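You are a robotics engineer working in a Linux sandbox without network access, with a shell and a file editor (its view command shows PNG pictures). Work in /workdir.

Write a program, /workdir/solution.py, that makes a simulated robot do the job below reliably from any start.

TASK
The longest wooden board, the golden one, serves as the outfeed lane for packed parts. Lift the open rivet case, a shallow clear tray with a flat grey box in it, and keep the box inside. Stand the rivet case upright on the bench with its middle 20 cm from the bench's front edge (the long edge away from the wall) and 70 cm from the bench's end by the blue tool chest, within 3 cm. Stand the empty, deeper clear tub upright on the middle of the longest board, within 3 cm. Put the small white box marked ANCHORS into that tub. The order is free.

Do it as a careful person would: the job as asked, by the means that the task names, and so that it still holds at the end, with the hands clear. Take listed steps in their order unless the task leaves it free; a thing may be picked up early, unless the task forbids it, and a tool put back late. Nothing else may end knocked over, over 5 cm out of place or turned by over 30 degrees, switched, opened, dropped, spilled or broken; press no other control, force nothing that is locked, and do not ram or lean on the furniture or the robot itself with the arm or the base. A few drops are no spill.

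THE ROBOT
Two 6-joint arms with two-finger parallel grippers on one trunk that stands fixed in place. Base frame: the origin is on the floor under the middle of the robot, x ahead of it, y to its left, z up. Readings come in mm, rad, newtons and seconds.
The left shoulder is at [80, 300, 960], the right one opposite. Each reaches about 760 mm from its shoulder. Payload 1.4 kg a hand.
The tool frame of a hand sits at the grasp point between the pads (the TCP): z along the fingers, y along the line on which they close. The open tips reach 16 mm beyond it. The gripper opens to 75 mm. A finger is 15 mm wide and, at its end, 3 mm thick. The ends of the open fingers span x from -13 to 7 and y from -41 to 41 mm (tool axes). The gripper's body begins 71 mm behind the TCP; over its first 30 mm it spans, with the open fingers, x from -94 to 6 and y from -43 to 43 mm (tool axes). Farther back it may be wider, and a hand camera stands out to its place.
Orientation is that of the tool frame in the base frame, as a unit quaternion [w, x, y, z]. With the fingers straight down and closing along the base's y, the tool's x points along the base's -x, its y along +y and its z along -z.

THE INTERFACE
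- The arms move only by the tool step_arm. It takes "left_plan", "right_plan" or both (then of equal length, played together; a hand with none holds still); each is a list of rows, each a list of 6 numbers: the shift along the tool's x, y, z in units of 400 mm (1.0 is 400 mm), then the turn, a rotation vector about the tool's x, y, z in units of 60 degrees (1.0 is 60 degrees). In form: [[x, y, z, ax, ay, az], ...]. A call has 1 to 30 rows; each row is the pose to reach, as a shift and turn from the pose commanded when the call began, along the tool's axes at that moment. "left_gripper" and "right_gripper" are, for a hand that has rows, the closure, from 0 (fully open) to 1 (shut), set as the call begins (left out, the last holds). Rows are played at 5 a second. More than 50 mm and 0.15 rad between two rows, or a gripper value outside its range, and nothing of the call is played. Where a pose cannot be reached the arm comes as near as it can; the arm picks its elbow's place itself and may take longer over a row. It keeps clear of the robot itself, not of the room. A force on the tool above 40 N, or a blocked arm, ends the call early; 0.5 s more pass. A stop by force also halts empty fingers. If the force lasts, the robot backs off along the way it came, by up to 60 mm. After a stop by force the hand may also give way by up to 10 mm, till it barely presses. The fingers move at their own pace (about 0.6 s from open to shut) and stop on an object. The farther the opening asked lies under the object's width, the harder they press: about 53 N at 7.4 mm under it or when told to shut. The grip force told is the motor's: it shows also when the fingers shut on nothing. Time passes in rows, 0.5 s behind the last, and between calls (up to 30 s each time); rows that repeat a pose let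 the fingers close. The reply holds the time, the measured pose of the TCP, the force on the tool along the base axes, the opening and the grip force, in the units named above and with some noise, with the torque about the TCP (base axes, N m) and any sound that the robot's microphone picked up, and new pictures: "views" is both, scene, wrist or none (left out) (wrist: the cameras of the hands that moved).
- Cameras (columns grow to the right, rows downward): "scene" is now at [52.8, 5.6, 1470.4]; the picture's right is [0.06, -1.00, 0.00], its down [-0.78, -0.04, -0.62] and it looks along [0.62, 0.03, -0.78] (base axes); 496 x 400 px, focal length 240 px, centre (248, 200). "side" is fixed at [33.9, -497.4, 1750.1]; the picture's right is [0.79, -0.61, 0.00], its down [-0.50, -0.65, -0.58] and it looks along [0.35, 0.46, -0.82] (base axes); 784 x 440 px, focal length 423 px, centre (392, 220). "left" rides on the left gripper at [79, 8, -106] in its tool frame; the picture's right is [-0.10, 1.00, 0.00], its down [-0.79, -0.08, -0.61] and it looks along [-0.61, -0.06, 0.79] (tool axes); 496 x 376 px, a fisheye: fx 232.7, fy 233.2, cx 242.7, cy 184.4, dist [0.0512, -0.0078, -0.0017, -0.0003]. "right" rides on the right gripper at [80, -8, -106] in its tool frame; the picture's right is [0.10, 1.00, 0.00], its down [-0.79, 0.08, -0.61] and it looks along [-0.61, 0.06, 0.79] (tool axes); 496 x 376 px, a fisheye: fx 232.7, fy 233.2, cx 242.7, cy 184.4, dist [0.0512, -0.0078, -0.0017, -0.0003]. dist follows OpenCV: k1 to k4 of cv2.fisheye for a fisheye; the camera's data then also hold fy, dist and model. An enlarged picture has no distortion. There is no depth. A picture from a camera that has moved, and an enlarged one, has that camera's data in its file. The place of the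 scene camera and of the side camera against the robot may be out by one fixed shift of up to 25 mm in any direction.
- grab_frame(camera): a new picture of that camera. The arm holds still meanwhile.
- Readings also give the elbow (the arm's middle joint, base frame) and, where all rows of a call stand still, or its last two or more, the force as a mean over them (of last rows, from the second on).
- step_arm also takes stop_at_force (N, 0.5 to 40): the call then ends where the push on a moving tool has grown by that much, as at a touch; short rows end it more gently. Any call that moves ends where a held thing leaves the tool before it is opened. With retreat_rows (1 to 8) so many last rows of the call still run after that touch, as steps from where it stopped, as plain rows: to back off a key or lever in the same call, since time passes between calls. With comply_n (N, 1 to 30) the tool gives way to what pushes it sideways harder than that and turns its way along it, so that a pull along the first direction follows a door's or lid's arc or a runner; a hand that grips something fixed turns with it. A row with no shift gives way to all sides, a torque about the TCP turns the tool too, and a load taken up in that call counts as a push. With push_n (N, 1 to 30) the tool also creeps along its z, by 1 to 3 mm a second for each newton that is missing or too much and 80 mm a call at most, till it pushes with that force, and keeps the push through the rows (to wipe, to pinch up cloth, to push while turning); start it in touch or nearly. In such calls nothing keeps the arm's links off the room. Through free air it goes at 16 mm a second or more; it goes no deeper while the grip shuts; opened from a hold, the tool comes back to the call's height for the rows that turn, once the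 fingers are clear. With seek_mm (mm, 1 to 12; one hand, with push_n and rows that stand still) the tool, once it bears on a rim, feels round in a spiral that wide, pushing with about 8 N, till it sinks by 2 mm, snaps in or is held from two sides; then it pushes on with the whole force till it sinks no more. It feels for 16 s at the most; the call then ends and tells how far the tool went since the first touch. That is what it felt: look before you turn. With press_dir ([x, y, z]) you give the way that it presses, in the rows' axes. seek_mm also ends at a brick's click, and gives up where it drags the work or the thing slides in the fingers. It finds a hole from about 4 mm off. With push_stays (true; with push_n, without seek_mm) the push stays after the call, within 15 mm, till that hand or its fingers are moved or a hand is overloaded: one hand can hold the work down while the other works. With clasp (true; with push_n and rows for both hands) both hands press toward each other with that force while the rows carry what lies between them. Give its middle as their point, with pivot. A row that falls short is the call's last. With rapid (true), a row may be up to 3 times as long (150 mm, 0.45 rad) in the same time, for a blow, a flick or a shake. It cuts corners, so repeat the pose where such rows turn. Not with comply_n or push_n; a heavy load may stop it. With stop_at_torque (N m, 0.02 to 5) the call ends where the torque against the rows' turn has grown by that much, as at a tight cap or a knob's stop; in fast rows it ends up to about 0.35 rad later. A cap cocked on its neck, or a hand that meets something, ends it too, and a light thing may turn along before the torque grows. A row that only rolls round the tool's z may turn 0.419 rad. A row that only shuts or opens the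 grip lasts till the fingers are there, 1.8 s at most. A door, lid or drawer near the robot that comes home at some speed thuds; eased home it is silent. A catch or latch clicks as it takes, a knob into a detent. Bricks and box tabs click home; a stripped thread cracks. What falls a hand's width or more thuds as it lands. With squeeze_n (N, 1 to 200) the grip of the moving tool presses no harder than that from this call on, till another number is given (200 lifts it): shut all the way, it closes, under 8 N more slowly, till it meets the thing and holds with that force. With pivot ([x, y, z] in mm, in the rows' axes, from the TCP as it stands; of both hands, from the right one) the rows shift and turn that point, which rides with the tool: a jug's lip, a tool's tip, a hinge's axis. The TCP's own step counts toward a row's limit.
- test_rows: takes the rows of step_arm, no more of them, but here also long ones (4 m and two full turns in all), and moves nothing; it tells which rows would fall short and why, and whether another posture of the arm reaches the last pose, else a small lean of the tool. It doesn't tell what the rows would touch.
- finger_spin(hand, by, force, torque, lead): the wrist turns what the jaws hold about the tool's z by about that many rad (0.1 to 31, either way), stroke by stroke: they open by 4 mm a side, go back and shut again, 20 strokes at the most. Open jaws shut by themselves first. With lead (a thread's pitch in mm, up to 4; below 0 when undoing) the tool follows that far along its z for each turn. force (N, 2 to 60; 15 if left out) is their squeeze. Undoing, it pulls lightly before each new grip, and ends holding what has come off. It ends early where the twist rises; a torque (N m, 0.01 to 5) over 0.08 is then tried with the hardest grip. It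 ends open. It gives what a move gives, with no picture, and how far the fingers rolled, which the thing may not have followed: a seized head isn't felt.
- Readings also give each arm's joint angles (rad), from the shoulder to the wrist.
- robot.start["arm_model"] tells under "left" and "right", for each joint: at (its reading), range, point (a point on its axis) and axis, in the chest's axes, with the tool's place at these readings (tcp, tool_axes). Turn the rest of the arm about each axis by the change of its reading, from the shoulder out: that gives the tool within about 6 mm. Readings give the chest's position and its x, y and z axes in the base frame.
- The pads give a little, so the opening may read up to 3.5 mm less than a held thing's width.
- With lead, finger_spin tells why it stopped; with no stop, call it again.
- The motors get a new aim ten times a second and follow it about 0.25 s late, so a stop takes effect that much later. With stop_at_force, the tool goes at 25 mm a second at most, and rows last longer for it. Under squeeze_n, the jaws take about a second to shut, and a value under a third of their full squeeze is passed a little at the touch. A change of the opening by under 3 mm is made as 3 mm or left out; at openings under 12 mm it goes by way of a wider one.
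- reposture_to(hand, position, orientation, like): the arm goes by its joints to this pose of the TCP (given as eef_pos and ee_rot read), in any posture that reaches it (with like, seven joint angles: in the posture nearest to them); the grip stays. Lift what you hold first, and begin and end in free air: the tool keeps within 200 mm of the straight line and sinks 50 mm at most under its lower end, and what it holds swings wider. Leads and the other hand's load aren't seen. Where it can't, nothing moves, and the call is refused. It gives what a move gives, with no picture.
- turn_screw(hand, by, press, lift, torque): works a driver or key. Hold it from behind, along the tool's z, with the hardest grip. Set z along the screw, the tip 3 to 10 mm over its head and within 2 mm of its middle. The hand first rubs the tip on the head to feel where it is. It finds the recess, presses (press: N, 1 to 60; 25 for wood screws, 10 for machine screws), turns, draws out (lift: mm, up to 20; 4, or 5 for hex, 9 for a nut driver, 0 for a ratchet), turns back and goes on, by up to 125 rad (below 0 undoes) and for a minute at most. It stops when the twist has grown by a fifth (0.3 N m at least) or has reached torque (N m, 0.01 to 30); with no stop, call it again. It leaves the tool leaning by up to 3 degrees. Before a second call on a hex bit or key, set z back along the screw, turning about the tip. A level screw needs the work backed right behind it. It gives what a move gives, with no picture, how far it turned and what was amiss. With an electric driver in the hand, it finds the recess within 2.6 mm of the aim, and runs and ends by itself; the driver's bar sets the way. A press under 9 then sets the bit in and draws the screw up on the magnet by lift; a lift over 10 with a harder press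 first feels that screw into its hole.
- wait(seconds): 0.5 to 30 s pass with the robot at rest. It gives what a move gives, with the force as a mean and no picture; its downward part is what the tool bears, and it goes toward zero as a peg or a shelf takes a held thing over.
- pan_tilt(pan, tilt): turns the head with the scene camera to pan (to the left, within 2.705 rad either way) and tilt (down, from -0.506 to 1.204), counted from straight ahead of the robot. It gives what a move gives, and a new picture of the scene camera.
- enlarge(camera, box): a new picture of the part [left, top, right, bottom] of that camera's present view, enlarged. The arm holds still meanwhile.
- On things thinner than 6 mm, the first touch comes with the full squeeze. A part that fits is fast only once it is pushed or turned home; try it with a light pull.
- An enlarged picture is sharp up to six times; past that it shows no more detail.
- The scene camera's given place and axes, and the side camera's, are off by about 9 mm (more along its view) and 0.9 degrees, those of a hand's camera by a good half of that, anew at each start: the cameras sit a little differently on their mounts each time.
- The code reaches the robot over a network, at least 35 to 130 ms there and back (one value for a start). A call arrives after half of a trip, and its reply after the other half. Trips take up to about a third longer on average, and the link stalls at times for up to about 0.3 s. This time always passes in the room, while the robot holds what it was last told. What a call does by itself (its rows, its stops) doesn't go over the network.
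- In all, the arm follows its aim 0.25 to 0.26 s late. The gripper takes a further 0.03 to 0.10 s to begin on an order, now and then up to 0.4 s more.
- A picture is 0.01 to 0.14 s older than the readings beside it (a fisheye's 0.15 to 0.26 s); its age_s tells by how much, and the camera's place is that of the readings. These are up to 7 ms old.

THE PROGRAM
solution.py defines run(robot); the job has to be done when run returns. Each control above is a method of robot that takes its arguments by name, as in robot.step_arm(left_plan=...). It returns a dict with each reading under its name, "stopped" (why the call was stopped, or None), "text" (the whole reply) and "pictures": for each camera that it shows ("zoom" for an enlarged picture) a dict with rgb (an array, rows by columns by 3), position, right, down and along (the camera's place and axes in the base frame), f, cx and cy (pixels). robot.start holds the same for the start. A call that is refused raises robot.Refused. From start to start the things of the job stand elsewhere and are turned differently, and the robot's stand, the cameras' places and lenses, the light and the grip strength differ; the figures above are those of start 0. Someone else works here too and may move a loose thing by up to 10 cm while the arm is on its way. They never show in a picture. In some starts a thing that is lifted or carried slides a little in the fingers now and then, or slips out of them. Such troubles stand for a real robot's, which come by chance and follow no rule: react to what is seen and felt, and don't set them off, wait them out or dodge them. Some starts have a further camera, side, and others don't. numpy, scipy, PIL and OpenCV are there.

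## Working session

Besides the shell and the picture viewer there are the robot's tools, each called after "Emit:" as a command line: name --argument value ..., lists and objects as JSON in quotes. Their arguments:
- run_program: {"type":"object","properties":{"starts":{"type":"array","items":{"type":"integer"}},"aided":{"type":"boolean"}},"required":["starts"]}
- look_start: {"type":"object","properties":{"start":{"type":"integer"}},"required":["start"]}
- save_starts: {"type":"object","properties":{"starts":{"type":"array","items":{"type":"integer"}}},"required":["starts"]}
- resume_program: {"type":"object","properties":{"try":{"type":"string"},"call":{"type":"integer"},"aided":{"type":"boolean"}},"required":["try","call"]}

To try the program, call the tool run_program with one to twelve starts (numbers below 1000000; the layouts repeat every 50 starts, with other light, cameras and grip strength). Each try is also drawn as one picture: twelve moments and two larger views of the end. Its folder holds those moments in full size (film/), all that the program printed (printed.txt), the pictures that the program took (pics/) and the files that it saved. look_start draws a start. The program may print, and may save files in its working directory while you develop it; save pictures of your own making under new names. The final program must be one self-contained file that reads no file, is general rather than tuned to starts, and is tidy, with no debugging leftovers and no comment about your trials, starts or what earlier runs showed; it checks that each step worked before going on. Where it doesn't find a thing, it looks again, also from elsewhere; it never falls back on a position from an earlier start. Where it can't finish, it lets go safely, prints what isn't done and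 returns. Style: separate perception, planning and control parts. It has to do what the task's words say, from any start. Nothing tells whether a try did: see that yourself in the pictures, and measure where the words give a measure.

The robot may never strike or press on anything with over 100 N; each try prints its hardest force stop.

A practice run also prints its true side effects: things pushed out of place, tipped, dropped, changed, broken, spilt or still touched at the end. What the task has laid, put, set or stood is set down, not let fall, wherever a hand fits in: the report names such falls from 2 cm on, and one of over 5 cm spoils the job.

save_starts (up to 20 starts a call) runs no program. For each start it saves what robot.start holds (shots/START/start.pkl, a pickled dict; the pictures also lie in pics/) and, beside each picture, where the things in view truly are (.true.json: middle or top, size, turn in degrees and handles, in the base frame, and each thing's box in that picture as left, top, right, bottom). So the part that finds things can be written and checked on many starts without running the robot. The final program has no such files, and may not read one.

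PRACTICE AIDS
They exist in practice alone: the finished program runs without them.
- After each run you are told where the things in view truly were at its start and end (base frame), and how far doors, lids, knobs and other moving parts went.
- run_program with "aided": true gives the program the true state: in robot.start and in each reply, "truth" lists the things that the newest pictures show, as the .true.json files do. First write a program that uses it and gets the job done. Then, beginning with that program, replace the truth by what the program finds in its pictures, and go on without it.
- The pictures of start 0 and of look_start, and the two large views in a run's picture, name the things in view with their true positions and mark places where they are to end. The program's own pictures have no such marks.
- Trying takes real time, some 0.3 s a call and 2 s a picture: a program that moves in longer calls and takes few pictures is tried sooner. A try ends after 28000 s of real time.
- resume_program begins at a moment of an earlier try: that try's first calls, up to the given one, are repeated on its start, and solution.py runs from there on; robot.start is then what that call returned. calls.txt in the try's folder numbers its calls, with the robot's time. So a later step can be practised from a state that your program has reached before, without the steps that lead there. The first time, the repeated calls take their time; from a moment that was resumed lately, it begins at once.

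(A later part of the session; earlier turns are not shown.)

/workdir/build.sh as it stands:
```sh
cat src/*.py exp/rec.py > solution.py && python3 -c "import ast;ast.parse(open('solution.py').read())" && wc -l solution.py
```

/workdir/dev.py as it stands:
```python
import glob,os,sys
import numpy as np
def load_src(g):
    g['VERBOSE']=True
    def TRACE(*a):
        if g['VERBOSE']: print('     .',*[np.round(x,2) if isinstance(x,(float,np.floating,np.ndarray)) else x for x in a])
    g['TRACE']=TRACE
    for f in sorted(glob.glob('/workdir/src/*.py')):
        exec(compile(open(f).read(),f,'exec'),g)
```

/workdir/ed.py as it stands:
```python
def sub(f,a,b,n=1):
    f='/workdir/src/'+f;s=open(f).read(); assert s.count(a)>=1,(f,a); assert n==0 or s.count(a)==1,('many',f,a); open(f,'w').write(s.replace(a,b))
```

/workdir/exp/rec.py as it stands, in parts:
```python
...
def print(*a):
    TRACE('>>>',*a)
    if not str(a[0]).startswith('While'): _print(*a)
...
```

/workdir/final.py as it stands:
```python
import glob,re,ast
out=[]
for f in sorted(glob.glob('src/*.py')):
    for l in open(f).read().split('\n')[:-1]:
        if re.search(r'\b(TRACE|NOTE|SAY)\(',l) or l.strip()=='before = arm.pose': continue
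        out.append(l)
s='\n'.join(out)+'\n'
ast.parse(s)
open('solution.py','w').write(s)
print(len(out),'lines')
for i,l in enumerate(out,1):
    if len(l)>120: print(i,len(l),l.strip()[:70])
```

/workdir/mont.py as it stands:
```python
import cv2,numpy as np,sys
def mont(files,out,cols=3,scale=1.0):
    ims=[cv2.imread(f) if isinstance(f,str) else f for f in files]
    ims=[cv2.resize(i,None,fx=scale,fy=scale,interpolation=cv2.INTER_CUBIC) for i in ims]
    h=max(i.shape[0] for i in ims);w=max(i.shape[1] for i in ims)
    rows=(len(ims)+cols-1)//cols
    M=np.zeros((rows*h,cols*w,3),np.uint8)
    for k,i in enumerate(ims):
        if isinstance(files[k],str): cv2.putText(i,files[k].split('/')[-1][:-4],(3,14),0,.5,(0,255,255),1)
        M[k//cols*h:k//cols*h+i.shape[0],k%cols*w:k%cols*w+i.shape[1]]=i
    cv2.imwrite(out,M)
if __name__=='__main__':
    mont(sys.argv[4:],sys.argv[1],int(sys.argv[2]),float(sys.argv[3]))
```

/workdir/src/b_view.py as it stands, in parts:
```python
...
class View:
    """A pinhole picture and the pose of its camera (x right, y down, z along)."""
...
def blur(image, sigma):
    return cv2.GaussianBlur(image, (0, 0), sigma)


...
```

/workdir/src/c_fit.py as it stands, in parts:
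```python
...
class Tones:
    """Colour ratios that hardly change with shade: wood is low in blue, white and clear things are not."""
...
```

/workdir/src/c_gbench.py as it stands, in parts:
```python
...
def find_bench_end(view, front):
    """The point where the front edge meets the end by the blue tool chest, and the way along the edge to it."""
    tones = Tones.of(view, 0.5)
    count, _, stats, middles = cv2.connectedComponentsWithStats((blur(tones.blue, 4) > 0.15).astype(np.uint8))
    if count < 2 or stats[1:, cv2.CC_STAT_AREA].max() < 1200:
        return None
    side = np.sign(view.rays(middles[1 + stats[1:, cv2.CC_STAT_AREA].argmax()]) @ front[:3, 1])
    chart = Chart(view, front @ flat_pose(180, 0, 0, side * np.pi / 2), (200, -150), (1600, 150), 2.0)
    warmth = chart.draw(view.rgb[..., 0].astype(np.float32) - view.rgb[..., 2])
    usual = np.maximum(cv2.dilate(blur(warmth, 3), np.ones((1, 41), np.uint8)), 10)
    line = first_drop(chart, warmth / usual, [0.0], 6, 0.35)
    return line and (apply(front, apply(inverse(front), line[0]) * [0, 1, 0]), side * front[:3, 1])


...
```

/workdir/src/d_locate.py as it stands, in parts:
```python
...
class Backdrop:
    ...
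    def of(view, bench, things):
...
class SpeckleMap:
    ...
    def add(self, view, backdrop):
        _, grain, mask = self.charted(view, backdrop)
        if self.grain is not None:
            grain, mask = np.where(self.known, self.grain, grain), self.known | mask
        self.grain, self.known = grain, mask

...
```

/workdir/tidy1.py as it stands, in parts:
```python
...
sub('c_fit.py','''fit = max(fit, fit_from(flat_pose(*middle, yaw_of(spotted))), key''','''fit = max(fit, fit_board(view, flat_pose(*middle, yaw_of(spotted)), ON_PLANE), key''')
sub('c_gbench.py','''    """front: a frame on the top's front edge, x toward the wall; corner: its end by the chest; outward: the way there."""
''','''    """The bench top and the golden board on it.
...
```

```bash
cd /workdir && cat > t59.py <<'E'
from rp import *
import rp,glob,pickle,json
rp.VERBOSE=False
seen=set();rows=[];P=[]
for d in sorted(glob.glob('runs/0[12]*/pics'),reverse=True):
    k=int(d.split('start')[1].split('/')[0])
    fs=sorted(glob.glob(d+'/*scene.png'))
    if k in seen or len(fs)<3: continue
    seen.add(k);P.append((k,cv2.imread(fs[2])[...,::-1].copy()))
for gain in (0.88,1,1.12):
  for drop in (0.18,0.22,0.26,9):
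    rows=[]
    for k,rgb in P:
        im=np.clip(rgb*[1/gain**.5,1,gain],0,255).astype(np.uint8)
        b=blur(Tones.of(View(im,None,0,0,0),0.5).blue,4);th=max(0.1,b.max()-drop) if drop<1 else 0.15
        n,_,st,mid=cv2.connectedComponentsWithStats((b>th).astype(np.uint8));ar=np.sort(np.r_[st[1:,4],0,0])[::-1]
        rows.append([ar[0],ar[1]/max(ar[0],1),mid[1+st[1:,4].argmax()][0]])
    A=np.array(rows);print(gain,drop,'min area',A[:,0].min(),'worst ratio %.2f'%A[:,1].max(),'max column %.0f'%A[:,2].max())
E
OMP_NUM_THREADS=1 python3 t59.py
```

```text
0.88 0.18 min area 895.0 worst ratio 0.32 max column 158
0.88 0.22 min area 895.0 worst ratio 0.31 max column 148
0.88 0.26 min area 895.0 worst ratio 0.27 max column 148
0.88 9 min area 477.0 worst ratio 0.26 max column 168
1 0.18 min area 1175.0 worst ratio 0.37 max column 158
1 0.22 min area 2544.0 worst ratio 0.30 max column 143
1 0.26 min area 3636.0 worst ratio 0.27 max column 142
1 9 min area 3124.0 worst ratio 0.66 max column 142
1.12 0.18 min area 1104.0 worst ratio 0.36 max column 160
1.12 0.22 min area 2491.0 worst ratio 0.34 max column 143
1.12 0.26 min area 3609.0 worst ratio 0.26 max column 142
1.12 9 min area 4404.0 worst ratio 0.92 max column 255
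```

```bash
cd /workdir && python3 - <<'E'
from ed import sub
sub('c_gbench.py','''    tones = Tones.of(view, 0.5)
    count, _, stats, middles = cv2.connectedComponentsWithStats((blur(tones.blue, 4) > 0.15).astype(np.uint8))
    if count < 2 or stats[1:, cv2.CC_STAT_AREA].max() < 1200:
''','''    blue = blur(Tones.of(view, 0.5).blue, 4)
    count, _, stats, middles = cv2.connectedComponentsWithStats((blue > max(blue.max() - 0.25, 0.1)).astype(np.uint8))
    if count < 2 or stats[1:, cv2.CC_STAT_AREA].max() < 800:
''')
E
python3 final.py; python3 lint.py | head -3; bash build.sh
```

```text
1887 lines
undefined set()
['# Geometry (mm, rad; poses are 4 x 4 matrices)', '# Perception', '# Planning', '# Control', '    # ---- getting to know the place', '    # ---- watching', '    # ---- handling', '    # ---- the whole job']
1950 solution.py
```

Emit:
run_program --starts '[37,87,114,115,116,117,118,119,120,121,122,123]' --aided true

```text
start 37: the program ran to its end; ended at 305 s after 182 calls; force stops 0; side effects: none; picture: runs/026_start37/film.png
truly, at the start (base frame, mm): rivet case middle [590.0, -140.0, 950.0], turned -90.0 degrees; bench wing top top [870.0, 130.0, 920.0], turned -90.0 degrees; wall anchor tub middle [435.0, -309.0, 946.0], turned 170.0 degrees; oak sign board middle [590.0, -180.0, 929.0], turned -90.0 degrees; box of anchors middle [450.0, 77.0, 940.0], turned 166.0 degrees; sponge middle [725.0, 365.0, 936.0]; rubber stamp middle [700.0, 475.0, 959.0], turned -78.0 degrees; sanding block middle [735.0, 255.0, 935.0], turned -18.0 degrees
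truly, at the end (base frame, mm): rivet case middle [584.0, 67.0, 932.0], turned -50.0 degrees; bench wing top top [870.0, 130.0, 920.0], turned -90.0 degrees; wall anchor tub middle [593.0, -180.0, 964.0], turned 169.0 degrees; oak sign board middle [590.0, -180.0, 929.0], turned -90.0 degrees; box of anchors middle [591.0, -180.0, 962.0], turned 168.0 degrees
All is in place.

start 87: the program ran to its end; ended at 338 s after 207 calls; force stops 0; side effects: none; picture: runs/026_start87/film.png
truly, at the start (base frame, mm): rivet case middle [590.0, -140.0, 950.0], turned -90.0 degrees; bench wing top top [870.0, 130.0, 920.0], turned -90.0 degrees; wall anchor tub middle [435.0, -309.0, 946.0], turned 170.0 degrees; oak sign board middle [590.0, -180.0, 929.0], turned -90.0 degrees; box of anchors middle [450.0, 77.0, 940.0], turned 166.0 degrees; sponge middle [725.0, 365.0, 936.0]; rubber stamp middle [700.0, 475.0, 959.0], turned -78.0 degrees; sanding block middle [735.0, 255.0, 935.0], turned -18.0 degrees
truly, at the end (base frame, mm): rivet case middle [584.0, 65.0, 932.0], turned -100.0 degrees; bench wing top top [870.0, 130.0, 920.0], turned -90.0 degrees; wall anchor tub middle [589.0, -179.0, 964.0], turned 171.0 degrees; oak sign board middle [590.0, -180.0, 929.0], turned -90.0 degrees; box of anchors middle [588.0, -181.0, 962.0], turned 170.0 degrees
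All is in place.

start 114: the program ran to its end; ended at 249 s after 149 calls; force stops 0; side effects: none; picture: runs/026_start114/film.png
truly, at the start (base frame, mm): rivet case middle [590.0, -40.0, 950.0], turned -90.0 degrees; bench wing top top [870.0, 230.0, 920.0], turned -90.0 degrees; wall anchor tub middle [429.0, -215.0, 946.0], turned -5.0 degrees; oak sign board middle [590.0, -80.0, 929.0], turned -90.0 degrees; box of anchors middle [459.0, 79.0, 940.0], turned -152.0 degrees; sanding block middle [735.0, 355.0, 935.0], turned -18.0 degrees; walnut blank middle [740.0, 195.0, 929.0], turned -84.0 degrees; box of rivets middle [590.0, -40.0, 950.0], turned -90.0 degrees; sponge middle [725.0, 465.0, 936.0]
truly, at the end (base frame, mm): rivet case middle [587.0, 168.0, 932.0], turned -89.0 degrees; bench wing top top [870.0, 230.0, 920.0], turned -90.0 degrees; wall anchor tub middle [592.0, -78.0, 964.0], turned 0.0 degrees; oak sign board middle [590.0, -80.0, 929.0], turned -90.0 degrees; box of anchors middle [592.0, -79.0, 962.0], turned 179.0 degrees
All is in place.

start 115: the program ran to its end; ended at 248 s after 150 calls; force stops 0; side effects: none; picture: runs/026_start115/film.png
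truly, at the start (base frame, mm): rivet case middle [590.0, -140.0, 950.0], turned -90.0 degrees; bench wing top top [870.0, 130.0, 920.0], turned -90.0 degrees; wall anchor tub middle [446.0, -227.0, 946.0], turned -155.0 degrees; oak sign board middle [590.0, -180.0, 929.0], turned -90.0 degrees; box of anchors middle [421.0, 24.0, 940.0], turned 81.0 degrees; box of rivets middle [590.0, -140.0, 950.0], turned -90.0 degrees; sponge middle [725.0, 365.0, 936.0]; rubber stamp middle [700.0, 475.0, 959.0], turned -78.0 degrees; sanding block middle [735.0, 255.0, 935.0], turned -18.0 degrees
truly, at the end (base frame, mm): rivet case middle [585.0, 64.0, 932.0], turned -50.0 degrees; bench wing top top [870.0, 130.0, 920.0], turned -90.0 degrees; wall anchor tub middle [592.0, -181.0, 964.0], turned -161.0 degrees; oak sign board middle [590.0, -180.0, 929.0], turned -90.0 degrees; box of anchors middle [589.0, -183.0, 962.0], turned 18.0 degrees
All is in place.

start 116: the program ran to its end; ended at 1191 s after 696 calls; force stops 0; side effects: none; picture: runs/026_start116/film.png
truly, at the start (base frame, mm): rivet case middle [640.0, -140.0, 950.0], turned -90.0 degrees; bench wing top top [920.0, 130.0, 920.0], turned -90.0 degrees; wall anchor tub middle [484.0, -152.0, 946.0], turned 110.0 degrees; oak sign board middle [640.0, -180.0, 929.0], turned -90.0 degrees; box of anchors middle [467.0, 41.0, 940.0], turned -73.0 degrees; box of rivets middle [640.0, -140.0, 950.0], turned -90.0 degrees
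truly, at the end (base frame, mm): rivet case middle [623.0, 114.0, 932.0], turned -109.0 degrees; bench wing top top [920.0, 130.0, 920.0], turned -90.0 degrees; wall anchor tub middle [648.0, -217.0, 964.0], turned 50.0 degrees; oak sign board middle [652.0, -220.0, 929.0], turned -86.0 degrees; box of anchors middle [651.0, -213.0, 962.0], turned 51.0 degrees
All is in place.

start 117: the program ran to its end; ended at 286 s after 166 calls; force stops 0; side effects: none; picture: runs/026_start117/film.png
truly, at the start (base frame, mm): rivet case middle [590.0, -140.0, 950.0], turned -90.0 degrees; bench wing top top [870.0, 130.0, 920.0], turned -90.0 degrees; wall anchor tub middle [437.0, -243.0, 946.0], turned 96.0 degrees; oak sign board middle [590.0, -180.0, 929.0], turned -90.0 degrees; box of anchors middle [437.0, 9.0, 940.0], turned -99.0 degrees; box of rivets middle [590.0, -140.0, 950.0], turned -90.0 degrees; sponge middle [725.0, 365.0, 936.0]; rubber stamp middle [700.0, 475.0, 959.0], turned -78.0 degrees; sanding block middle [735.0, 255.0, 935.0], turned -18.0 degrees
truly, at the end (base frame, mm): rivet case middle [585.0, 65.0, 932.0], turned -50.0 degrees; bench wing top top [870.0, 130.0, 920.0], turned -90.0 degrees; wall anchor tub middle [595.0, -178.0, 964.0], turned 50.0 degrees; oak sign board middle [590.0, -180.0, 929.0], turned -90.0 degrees; box of anchors middle [595.0, -178.0, 962.0], turned -130.0 degrees
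All is in place.

start 118: the program ran to its end; ended at 290 s after 177 calls; force stops 0; side effects: none; picture: runs/026_start118/film.png
truly, at the start (base frame, mm): rivet case middle [590.0, -90.0, 950.0], turned -90.0 degrees; bench wing top top [870.0, 180.0, 920.0], turned -90.0 degrees; wall anchor tub middle [447.0, -242.0, 946.0], turned 48.0 degrees; oak sign board middle [590.0, -130.0, 929.0], turned -90.0 degrees; box of anchors middle [451.0, 92.0, 940.0], turned -96.0 degrees; box of rivets middle [590.0, -90.0, 950.0], turned -90.0 degrees; sanding block middle [735.0, 305.0, 935.0], turned -18.0 degrees; sponge middle [725.0, 415.0, 936.0]
truly, at the end (base frame, mm): rivet case middle [584.0, 118.0, 932.0], turned -100.0 degrees; bench wing top top [870.0, 180.0, 920.0], turned -90.0 degrees; wall anchor tub middle [595.0, -128.0, 964.0], turned 30.0 degrees; oak sign board middle [590.0, -130.0, 929.0], turned -90.0 degrees; box of anchors middle [594.0, -129.0, 962.0], turned -151.0 degrees
All is in place.

start 119: the program ran to its end; ended at 288 s after 170 calls; force stops 0; side effects: none; picture: runs/026_start119/film.png
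truly, at the start (base frame, mm): rivet case middle [590.0, -140.0, 950.0], turned -90.0 degrees; bench wing top top [870.0, 130.0, 920.0], turned -90.0 degrees; wall anchor tub middle [450.0, -252.0, 946.0], turned 118.0 degrees; oak sign board middle [590.0, -180.0, 929.0], turned -90.0 degrees; box of anchors middle [435.0, -49.0, 940.0], turned -174.0 degrees; box of rivets middle [590.0, -140.0, 950.0], turned -90.0 degrees; sponge middle [725.0, 365.0, 936.0]; sanding block middle [735.0, 255.0, 935.0], turned -18.0 degrees; rubber stamp middle [700.0, 475.0, 959.0], turned -78.0 degrees
truly, at the end (base frame, mm): rivet case middle [581.0, 63.0, 932.0], turned -80.0 degrees; bench wing top top [870.0, 130.0, 920.0], turned -90.0 degrees; wall anchor tub middle [591.0, -181.0, 964.0], turned 110.0 degrees; oak sign board middle [590.0, -180.0, 929.0], turned -90.0 degrees; box of anchors middle [589.0, -182.0, 962.0], turned 109.0 degrees
All is in place.

start 120: the program ran to its end; ended at 248 s after 149 calls; force stops 0; side effects: none; picture: runs/026_start120/film.png
truly, at the start (base frame, mm): rivet case middle [590.0, -90.0, 950.0], turned -90.0 degrees; bench wing top top [870.0, 180.0, 920.0], turned -90.0 degrees; wall anchor tub middle [441.0, -229.0, 946.0], turned -123.0 degrees; oak sign board middle [590.0, -130.0, 929.0], turned -90.0 degrees; box of anchors middle [424.0, 80.0, 940.0], turned -6.0 degrees; box of rivets middle [590.0, -90.0, 950.0], turned -90.0 degrees; sanding block middle [735.0, 305.0, 935.0], turned -18.0 degrees; sponge middle [725.0, 415.0, 936.0]
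truly, at the end (base frame, mm): rivet case middle [580.0, 114.0, 932.0], turned -50.0 degrees; bench wing top top [870.0, 180.0, 920.0], turned -90.0 degrees; wall anchor tub middle [592.0, -128.0, 964.0], turned -140.0 degrees; oak sign board middle [590.0, -130.0, 929.0], turned -90.0 degrees; box of anchors middle [590.0, -129.0, 962.0], turned 39.0 degrees
All is in place.

start 121: the program ran to its end; ended at 374 s after 213 calls; force stops 0; side effects: none; picture: runs/026_start121/film.png
truly, at the start (base frame, mm): rivet case middle [640.0, -90.0, 950.0], turned -90.0 degrees; bench wing top top [920.0, 180.0, 920.0], turned -90.0 degrees; wall anchor tub middle [483.0, -98.0, 946.0], turned 79.0 degrees; oak sign board middle [640.0, -130.0, 929.0], turned -90.0 degrees; box of anchors middle [513.0, 15.0, 940.0], turned 171.0 degrees; box of rivets middle [640.0, -90.0, 950.0], turned -90.0 degrees
truly, at the end (base frame, mm): rivet case middle [636.0, 109.0, 932.0], turned -90.0 degrees; bench wing top top [920.0, 180.0, 920.0], turned -90.0 degrees; wall anchor tub middle [644.0, -128.0, 964.0], turned 30.0 degrees; oak sign board middle [640.0, -130.0, 929.0], turned -90.0 degrees; box of anchors middle [646.0, -127.0, 962.0], turned -150.0 degrees
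All is in place.

start 122: the program ran to its end; ended at 313 s after 184 calls; force stops 0; side effects: none; picture: runs/026_start122/film.png
truly, at the start (base frame, mm): rivet case middle [590.0, -40.0, 950.0], turned -90.0 degrees; bench wing top top [870.0, 230.0, 920.0], turned -90.0 degrees; wall anchor tub middle [432.0, -109.0, 946.0], turned -61.0 degrees; oak sign board middle [590.0, -80.0, 929.0], turned -90.0 degrees; box of anchors middle [451.0, 64.0, 940.0], turned 17.0 degrees; box of rivets middle [590.0, -40.0, 950.0], turned -90.0 degrees; sanding block middle [735.0, 355.0, 935.0], turned -18.0 degrees; walnut blank middle [740.0, 195.0, 929.0], turned -84.0 degrees
truly, at the end (base frame, mm): rivet case middle [586.0, 164.0, 932.0], turned -90.0 degrees; bench wing top top [870.0, 230.0, 920.0], turned -90.0 degrees; wall anchor tub middle [596.0, -79.0, 964.0], turned -40.0 degrees; oak sign board middle [590.0, -80.0, 929.0], turned -90.0 degrees; box of anchors middle [597.0, -79.0, 962.0], turned -39.0 degrees
All is in place.

start 123: the program ran to its end; ended at 243 s after 144 calls; force stops 0; side effects: none; picture: runs/026_start123/film.png
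truly, at the start (base frame, mm): rivet case middle [540.0, 10.0, 950.0], turned -90.0 degrees; bench wing top top [820.0, 280.0, 920.0], turned -90.0 degrees; wall anchor tub middle [404.0, -94.0, 946.0], turned 67.0 degrees; oak sign board middle [540.0, -30.0, 929.0], turned -90.0 degrees; box of anchors middle [397.0, 157.0, 940.0], turned 74.0 degrees; box of rivets middle [540.0, 10.0, 950.0], turned -90.0 degrees; walnut blank middle [690.0, 245.0, 929.0], turned -84.0 degrees; sanding block middle [685.0, 405.0, 935.0], turned -18.0 degrees; sponge middle [675.0, 515.0, 936.0]
truly, at the end (base frame, mm): rivet case middle [535.0, 216.0, 932.0], turned -101.0 degrees; bench wing top top [820.0, 280.0, 920.0], turned -90.0 degrees; wall anchor tub middle [543.0, -28.0, 964.0], turned 50.0 degrees; oak sign board middle [540.0, -30.0, 929.0], turned -90.0 degrees; box of anchors middle [543.0, -29.0, 962.0], turned 49.0 degrees
All is in place.
```

```bash
cd /workdir && ls runs | tail -20 && OMP_NUM_THREADS=1 python3 rep.py 026 2>&1 | tail -80
```

```text
023_start38
023_start39
025_start0
025_start1
025_start13
025_start19
025_start37
025_start58
026_start114
026_start115
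026_start116
026_start117
026_start118
026_start119
026_start120
026_start121
026_start122
026_start123
026_start37
026_start87
026_start37 case 7 tub 3 box 2/-2 | | riv r t45 w70 c3.9 | tub r t42 w4 c2.8 | box r t63 w56 c2.7 [122]unseen | !box: stopped in row 6 (right hand): the held thing left the tool. | box r t66 w56 c4.7 [153]unseen [169]drop17.42 | All is in place.
026_start87 case 5 tub 1 box 2/-2 | [21]MOVED box 76 | riv r t45 w70 c4.0 | !case: the box has been moved. | riv r t48 w70 c7.3 [71]unseen | riv l t45 w70 c1.4 | tub r t42 w4 c2.1 | box r t48 w56 c2.3 [193]drop12.15 | All is in place.
026_start114 case 8 tub 3 box 1/-2 | | riv l t48 w70 c6.3 [50]unseen | tub r t48 w4 c2.6 | box r t57 w56 c2.2 [136]drop14.97 | All is in place.
026_start115 case 4 tub 2 box 4/-2 | | riv r t45 w70 c3.4 | tub r t42 w4 c1.9 | box r t48 w56 c1.9 [136]drop6.58 | All is in place.
026_start116 case 55 tub 5 box 5/-2 | | box l t35 w56 c30.6 | !box: the board has been moved. | box l t47 w56 c31.2 | tub r t30 w4 c24.1 | riv r t52 w70 c13.6 [169]TILT riv 15 | riv l t50 w70 c5.2 | !case: stopped in row 3 (left hand): the held thing left the tool. [182]MOVED riv 26 [182]MOVED boa 42 | riv l t51 w70 c6.4 [217]slid9/8° | riv l t48 w70 c3.7 [241]sight0.6 [244]sight0.7 [261]slid12/1° | riv l t48 w70 c6.6 [282]sight0.7 [285]sight0.62 | tub r t42 w4 c21.1 | !tub: the box of rivets has been moved. | tub r t63 w4 c24.5 [383]slid3/8° [389]slid1/8° [392]unseen | riv l t45 w70 c5.7 [438]sight0.49 [441]sight0.63 | tub r t63 w4 c9.6 [506]slid5/0° [508]unseen | box r t66 w56 c4.5 [561]sight0.56 [566]sight0.63 [568]MOVED tub 6 [571]sight0.67 [572]MOVED tub 17 | !box: the tub has been moved. [575]sight0.36 | box r t66 w56 c11.1 [625]sight0.72 [630]sight0.66 [632]MOVED tub 5 [635]sight0.35 [640]drop24.17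 | tub r t63 w4 c4.6 [667]slid6/1° [668]MOVED box 7 [677]MOVED box 26 | All is in place.
026_start117 case 5 tub 5 box 0/-2 | | riv r t48 w70 c4.7 | tub r t39 w4 c2.4 [78]MOVED tub 76 | !tub: the tub has been moved. | tub r t51 w4 c2.9 [103]slid4/7° | box r t51 w56 c2.1 [152]drop12.01 | All is in place.
026_start118 case 8 tub 5 box 1/-2 | | riv r t51 w70 c10.5 | riv l t48 w70 c6.2 | tub r t45 w4 c2.3 | box r t51 w56 c1.9 [164]drop14.04 | All is in place.
026_start119 case 5 tub 1 box 2/-2 | | riv r t48 w70 c6.6 | tub r t42 w4 c2.6 | box r t48 w66 c2.8 | !box: stopped in row 6 (right hand): the held thing left the tool. | box r t48 w66 c3.7 [157]drop12.3 | All is in place.
026_start120 case 6 tub 3 box 2/-2 | | riv r t48 w70 c9.7 | tub r t45 w4 c2.4 | box r t51 w56 c1.9 [135]drop17.16 | All is in place.
026_start121 case 1 tub 4 box 2/-2 | | box l t36 w56 c14.2 | riv r t54 w70 c9.3 [75]unseen [78]unseen [81]unseen [84]unseen | riv l t45 w70 c1.3 | tub r t54 w4 c5.5 | box r t66 w56 c3.9 [199]drop15.54 | All is in place.
026_start122 case 4 tub 6 box 1/-2 | | riv l t54 w70 c7.9 [49]unseen [52]unseen | riv l t39 w70 c0.8 | tub r t45 w4 c3.3 | box l t66 w56 c4.3 [170]drop20.06 | All is in place.
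026_start123 case 6 tub 4 box 1/-2 | | riv l t42 w70 c1.1 | tub r t42 w4 c2.1 | box r t51 w56 c1.7 [131]drop18.85 | All is in place.
```

```bash
cd /workdir && ls runs/026_start116 && cat runs/026_start116/printed.txt | head -100 && wc -l runs/026_start116/trace.txt && wc -l src/*.py
```

```text
calls.txt
film
film.png
log.pkl
pics
printed.txt
solution.py
trace.txt
All is in place.
738 runs/026_start116/trace.txt
  172 src/a_head.py
   90 src/b_view.py
  161 src/c_fit.py
   75 src/c_gbench.py
  131 src/d_locate.py
  198 src/d_things.py
   64 src/e_fingers.py
   73 src/h_kin.py
  371 src/i_plan.py
  241 src/m_control.py
  341 src/n_job.py
 1917 total
```

```bash
cd /workdir && cat src/n_job.py
```

```text
@dataclass
class Hold:
    """A move under way: the hand's pose in the frame of what it holds, and for a printed box the first view of it."""
    move: Move
    local: np.ndarray
    first_sight: tuple = None

    @property
    def thing(self):
        return Thing(self.move.thing.shape, self.move.arm.pose @ inverse(self.local))


class Job:
    """Looks, plans one move, makes it, and looks again, till all stands where it should."""
    PANS = (0.2, -0.1, 0.5, -0.5)
    STRETCH = 5
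    MAX_MOVES = 18

    def __init__(self, robot):
        self.head = Head(robot)
        self.arms = [Arm(robot, side) for side in ("left", "right")]
        self.bench = self.speckles = self.planner = None
        self.things, self.alarms = {}, []

    # ---- getting to know the place

    def chart_bench(self, pan):
        """Finds the board and the bench's edges with the head turned this way; tells whether all of them showed."""
        board = spot_board(self.head.look(pan), ROUGH_BENCH_HEIGHT)
        if board is None:
            return False
        view = self.head.scan([board[:3, 3] + [x, y, 0] for x in (-280, 110) for y in (-260, 260)], 1000)
        correction, fit = level_on_board(view, board)
        front = find_front_edge(replace(view, pose=correction @ view.pose), fit.pose)
        TRACE('level', fit.support, np.degrees(turn_vector(correction)), fit.pose[:3, 3])
        if front is None or fit.support < 0.4 or norm(turn_vector(correction)) > 0.1:
            return False
        self.head.correct(correction)
        end = next(filter(None, (find_bench_end(self.head.look(other), front) for other in (pan, 0.7, -0.7))), None)
        if end is None:
            return False
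        self.bench, self.pan = Bench(front, *end, Thing(BOARD, fit.pose)), pan
        area = self.area(0)
        self.speckles = SpeckleMap(self.bench.z, area.min(0)[:2], area.max(0)[:2])
        return True

    def area(self, spare):
        """The corners of the part of the bench on which the job is done."""
        middles = self.bench.board.pose[:3, 3], self.bench.spot(CASE_FROM_FRONT, CASE_FROM_END)
        board, goal = apply(inverse(self.bench.front), middles)[:, 1]
        sides = min(board - 330, goal - 240) - spare, max(board + 330, goal + 240) + spare
        return apply(self.bench.front, [[x, y, 0] for x in (-25, self.bench.strip + 50 + spare) for y in sides])

    def take_in(self, view):
        """Notes the missing things that a view shows; tells whether all are known now."""
        self.things = Finder(view, self.bench, self.things).find_all()
        return len(self.things) == 4

    def survey(self):
        """Finds the things anew; for missing ones it looks round with the head turned, and then from the hands."""
        self.things = {}
        overview = self.head.look(self.pan)
        view = self.head.scan(self.area(0), 1000)
        self.bench.board.pose = refind_board(overview, view, self.bench.board.pose)
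        complete = self.take_in(view)
        self.speckles.add(view, Backdrop.of(view, self.bench, self.things.values()))
        for pan in (self.pan - 0.5, self.pan + 0.5):
            if not complete:
                self.head.look(pan)
                complete = self.take_in(self.head.scan(self.area(200), 1000))
        for arm in self.arms:
            if not complete and arm.sightings:
                complete = self.tour(arm, self.take_in)
        NOTE('survey', things={k: (t.shape.height, t.pose) for k, t in self.things.items()}, board=self.bench.board.pose, front=self.bench.front, mount=self.head.mount)

    def tour(self, arm, is_enough):
        """Takes a hand to lookouts over bare bench, till it gets a view that is enough; tells whether it did."""
        stations = []
        for along in np.arange(-300, 301, 40):
            spot = apply(self.bench.front, [35, apply(inverse(self.bench.front), arm.kinematics.base)[1] + along, 120])
            poses = [hand_pose(spot, yaw_of(self.bench.front), tilt) for tilt in np.radians(np.arange(18, 44, 3))]
            pose = next((pose for pose, room in zip(poses, arm.solve(poses)[1]) if room > 0.1), None)
            if pose is not None:
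                ground = spot + lattice((0, -120, 0), (220, 120, 0), 20)
                stations.append((self.speckles.share_known(ground) - abs(along) / 3000, pose))
        enough = False
        with suppress(Trouble):
            for count, (_, pose) in enumerate(sorted(stations, key=lambda station: -station[0])[::2]):
                arm.swing(arm.solve([pose])[0][0]) if count else arm.come_to(pose, FULL_OPENING)
                if arm.mount is None:
                    arm.calibrate_camera()
                if arm.mount is not None:
                    view, _, located = self.look(arm)
                    enough = located and is_enough(view)
                if enough:
                    break
        arm.withdraw()
        return enough

    # ---- watching

    def with_held(self, held):
        """All things, with the one in the hand where it is now."""
        return list((Planner.after(self.things, held.shape.name, held.pose) if held else self.things).values())

    def look(self, arm, held=None):
        """A view from the hand and its backdrop; the hand's place is corrected by it if the bench shows."""
        view = replace(without_hand(arm.picture(arm.WIDE), arm.opening), pose=arm.pose @ arm.mount)
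        things = self.with_held(held)
        pose = self.speckles.locate(view, Backdrop.of(view, self.bench, things), bool(arm.sightings))
        before = arm.pose
        if pose is not None:
            arm.learn(pose @ inverse(arm.mount))
            view = replace(view, pose=pose)
        NOTE('look', side=arm.side, mount=arm.mount, pose=view.pose, before=before, hand=arm.pose, opening=arm.opening, found=pose is not None, held=held and (held.shape.name, held.pose))
        TRACE('look', difference(arm.pose, before) * [1, 1, 1, 57, 57, 57])
        return view, Backdrop.of(view, self.bench, things), pose is not None

    def check_there(self, view, backdrop, thing):
        """Raises an alarm if the thing seems gone, but not twice for a place where a survey has found it again."""
        if has_left(view, backdrop, thing) and all(norm(thing.middle - place) > 6 for place in self.alarms):
            self.alarms.append(thing.middle)
            raise Trouble(f"the {thing.shape.name} has been moved")

    def check_unmoved(self, but=None):
        """Makes sure by the head camera that all is still where the last survey found it."""
        view = self.head.look(self.pan)
        backdrop = Backdrop.of(view, self.bench, self.things.values())
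        for thing in (self.bench.board, *self.things.values()):
            if thing is self.bench.board or not (but and thing.overlaps(but)):
                self.check_there(view, backdrop, thing)

    def sight(self, arm, thing, held=None):
        """The thing's pose as the hand camera sees it; if too little bench shows, the hand is placed by the thing."""
        view, backdrop, located = self.look(arm, held=held)
        others = [other for other in self.with_held(held) if not other.overlaps(thing)]
        lean = 0.03 * (located and thing.leans)
        freedom = [4, 4, 4 * (thing.leans or not located), lean, lean, 0.03]
        unhidden = clear_of(view, backdrop, others + [held] * bool(held))
        fit = fit_outline(unhidden, backdrop.grey, thing.shape, thing.pose, freedom, (12, 7, 3, 3))
        TRACE('sight', fit.support, fit.seen, difference(fit.pose, thing.pose) * [1, 1, 1, 57, 57, 57])
        NOTE('sight', name=thing.shape.name, prior=thing.pose, pose=fit.pose, support=fit.support, seen=fit.seen)
        pose = fit.pose if fit.support > 0.5 else thing.pose
        self.check_there(view, backdrop, Thing(thing.shape, pose))
        if located:
            return pose
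        arm.anchor(thing.pose @ inverse(pose) @ arm.pose)
        return thing.pose

    def check_hold(self, hold):
        """Makes sure that the thing is in the hand, and notes how it sits there now."""
        arm, shape = hold.move.arm, hold.move.thing.shape
        if not arm.squeezes or abs(arm.opening + 1 - hold.move.grasp.width) > 4:
            raise Trouble(f"the {arm.side} hand does not hold what it should")
        view, backdrop, _ = self.look(arm, held=hold.thing)
        to_tool = inverse(arm.pose)
        view, expected = replace(view, pose=arm.mount), Thing(shape, inverse(hold.local))
        if hold.first_sight:
            pose = follow_print(hold.first_sight[0], view, hold.first_sight[1])
        else:
            others = [Thing(other.shape, to_tool @ other.pose) for other in self.with_held(hold.thing)
                      if not other.overlaps(hold.thing)]
            pose = find_in_hand(view, backdrop, expected, others, -to_tool[:3, 2])
        TRACE('in hand', pose is not None and np.r_[arm.pose[:3, :3] @ difference(pose, expected.pose)[:3], difference(pose, expected.pose)[3:] * 57])
        NOTE('inhand', name=shape.name, prior=expected.pose, pose=pose, hand=arm.pose)
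        hold.local = hold.local if pose is None else inverse(pose)
        if shape.name == BOX.name and not hold.first_sight:
            hold.first_sight = view, Thing(shape, inverse(hold.local))

    # ---- handling

    def take(self, move):
        """Closes the hand on the thing."""
        arm, grasp, thing = move.arm, move.grasp, move.thing
        entry = raised(grasp.local, grasp.entry)
        arm.come_to(thing.pose @ entry @ Planner.HOVER, grasp.opening)
        self.check_unmoved()
        pose = self.sight(arm, thing)
        side_play = np.clip((grasp.opening - grasp.width) / 6 - 0.2, 0.6, 2.0)
        for _ in range(3):
            arm.glide(pose @ entry)
            self.check_unmoved()
            pose = self.sight(arm, Thing(thing.shape, pose))
            arm.settle(pose @ entry, (3, side_play, 5))
            TRACE('settled', arm.miss(pose @ entry))
            if arm.lower(pose @ grasp.local) < 6:
                arm.grip(0)
                TRACE('grip', arm.opening, arm.miss(pose @ grasp.local))
                NOTE('grip')
                local, across = inverse(pose) @ arm.pose, grasp.local[:3, 1]
                return Hold(move, shifted(local, across * (across @ (grasp.local[:3, 3] - local[:3, 3]))))
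        raise Trouble(f"the fingers do not get down round the {thing.shape.name}")

    def carry(self, hold):
        """Takes the thing to above its goal in short stretches, with a look after each."""
        move = hold.move
        self.check_hold(hold)
        move.arm.glide(move.path[0] @ hold.local, step=6)
        move.arm.settle(move.path[0] @ hold.local, (8, 8, 5))
        stops = [0, *range(len(move.path) - 1, 1, -self.STRETCH)[::-1], len(move.path) - 1]
        for start, end in zip(stops, stops[1:]):
            self.check_hold(hold)
            self.check_unmoved(but=move.thing)
            if end > start:
                move.arm.glide(*(pose @ hold.local for pose in move.path[start:end + 1]), step=20)

    def set_down(self, hold):
        arm, goal = hold.move.arm, hold.move.goal
        arm.settle(hold.move.path[-1] @ hold.local, (4, 4, 12))
        if arm.lower(raised(goal, -2) @ hold.local) > 24:
            raise Trouble(f"the {hold.thing.shape.name} does not go down at its place")

    def put_into(self, hold, holder):
        """Lowers the thing into a holder, opens a little, and feels that the rising fingers are free of both."""
        arm, grasp = hold.move.arm, hold.move.grasp
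        higher = 0
        for _ in range(4):
            seen = Thing(holder.shape, self.sight(arm, holder, hold.thing))
            motion = seen.pose @ inverse(holder.pose)
            above = motion @ hold.move.path[-1] @ hold.local
            arm.settle(above, (2, 1.5, 8))
            TRACE('settled', arm.miss(above))
            release = self.planner.release_pose(arm, seen, motion @ hold.move.goal, hold.local, grasp.release)
            if arm.lower(raised(release, higher)) < 8:
                arm.grip(grasp.release)
                NOTE('released')
                TRACE('released', arm.opening, hold.thing.pose[2, 3] - holder.pose[2, 3] - 4)
                arm.lift(20)
                arm.grip(grasp.width - 14)
                if not arm.squeezes:
                    return
                hold.first_sight, higher = None, higher + 4
            arm.glide(above, step=6)
            self.check_hold(hold)
        raise Trouble(f"the {hold.thing.shape.name} does not go into the {holder.shape.name}")

    def put_back(self, hold):
        """Returns the load to where it was taken from or, if that fails, lowers it till it rests on something."""
        arm, path = hold.move.arm, hold.move.path
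        here = int(np.argmin([norm((pose - hold.thing.pose)[:2, 3]) for pose in path]))
        try:
            arm.glide(*(pose @ hold.local for pose in path[here::-1]), step=15)
            arm.lower(hold.move.thing.pose @ hold.local)
        except Trouble:
            height = hold.thing.vertices[:, 2].min() - self.bench.level(hold.thing.middle)
            if arm.squeezes and height > 10:
                arm.lower(raised(arm.pose, -height))

    def let_go(self, arm, grasp):
        """Opens the hand if it holds something, and takes it up and away."""
        for _ in range(2):
            if arm.squeezes:
                with suppress(Trouble):
                    arm.grip(max(grasp.release, arm.opening + 4))
        NOTE('released')
        arm.sag = np.zeros(6)
        with suppress(Trouble):
            arm.lift(grasp.entry)
        with suppress(Trouble):
            arm.glide(arm.pose @ Planner.HOVER, step=15)
        arm.withdraw()

    def make(self, move):
        """Makes one move; whatever goes wrong, the load is set back down before the hand opens."""
        hold = None
        holders = [other for other in self.things.values()
                   if other is not move.thing and other.shape.wall and other.spans(move.goal[:3, 3])]
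        try:
            hold = self.take(move)
            self.carry(hold)
            self.put_into(hold, holders[0]) if holders else self.set_down(hold)
        except Exception as trouble:
            print(f"While moving the {move.thing.shape.name}: {trouble}.")
            self.planner.failed.append((move.thing.shape.name, move.arm.side, move.thing.pose @ move.grasp.local))
            if hold and move.arm.squeezes:
                with suppress(Trouble):
                    self.put_back(hold)
        self.let_go(move.arm, move.grasp)

    # ---- the whole job

    def left_to_do(self):
        """The names of the things that are not where they should be, in the order in which to see to them."""
        def stands_at(name, spot, in_depth, along):
            if name not in self.things or self.things[name].leans:
                return False
            miss = (self.things[name].pose[:3, 3] - spot) @ self.bench.front[:3, :3]
            return norm(miss / [in_depth, along, in_depth]) < 1

        def lies_in(name, holder):
            return name in self.things and holder in self.things and self.things[holder].holds(self.things[name])

        done = {RIVETS.name: lies_in(RIVETS.name, CASE.name),
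                CASE.name: stands_at(CASE.name, self.bench.spot(CASE_FROM_FRONT, CASE_FROM_END), 22, 15),
                TUB.name: stands_at(TUB.name, apply(self.bench.board.pose, [0, 0, BOARD.height]), 26, 22),
                BOX.name: lies_in(BOX.name, TUB.name)}
        return [name for name, is_done in done.items() if not is_done]

    def next_move(self):
        left = self.left_to_do()
        ready = {RIVETS.name: CASE.name in self.things, BOX.name: TUB.name not in left}
        names = [name for name in left if name in self.things and ready.get(name, True)]
        return next(filter(None, (self.planner.next_move(self.things, name) for name in names)), None)

    def prepare(self):
        """Charts the bench, and learns how each hand camera sits and where each hand truly is."""
        for arm in self.arms:
            arm.rise()
            arm.stow()
        if not any(self.chart_bench(pan) for pan in self.PANS):
            raise Trouble("the golden board or the bench's edges are not in sight")
        self.survey()
        calibrated = [arm for arm in self.arms if any(self.tour(arm, lambda view: True) for _ in range(2))]
        self.planner = Planner(calibrated, self.bench, self.speckles)

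    def run(self):
        self.prepare()
        if len(self.things) < 4:
            self.survey()
        stuck = False
        for _ in range(self.MAX_MOVES):
            move = self.next_move()
            if move:
                SAY(move)
                self.make(move)
            elif stuck or not self.left_to_do():
                break
            stuck = move is None
            self.survey()


def run(robot):
    job = Job(robot)
    try:
        job.run()
    except Exception as trouble:
        print(f"Stopped: {trouble}.")
    left = job.left_to_do() if job.bench else [CASE.name, TUB.name, BOX.name]
    print("Not in place: " + ", ".join(left) + "." if left else "All is in place.")
```

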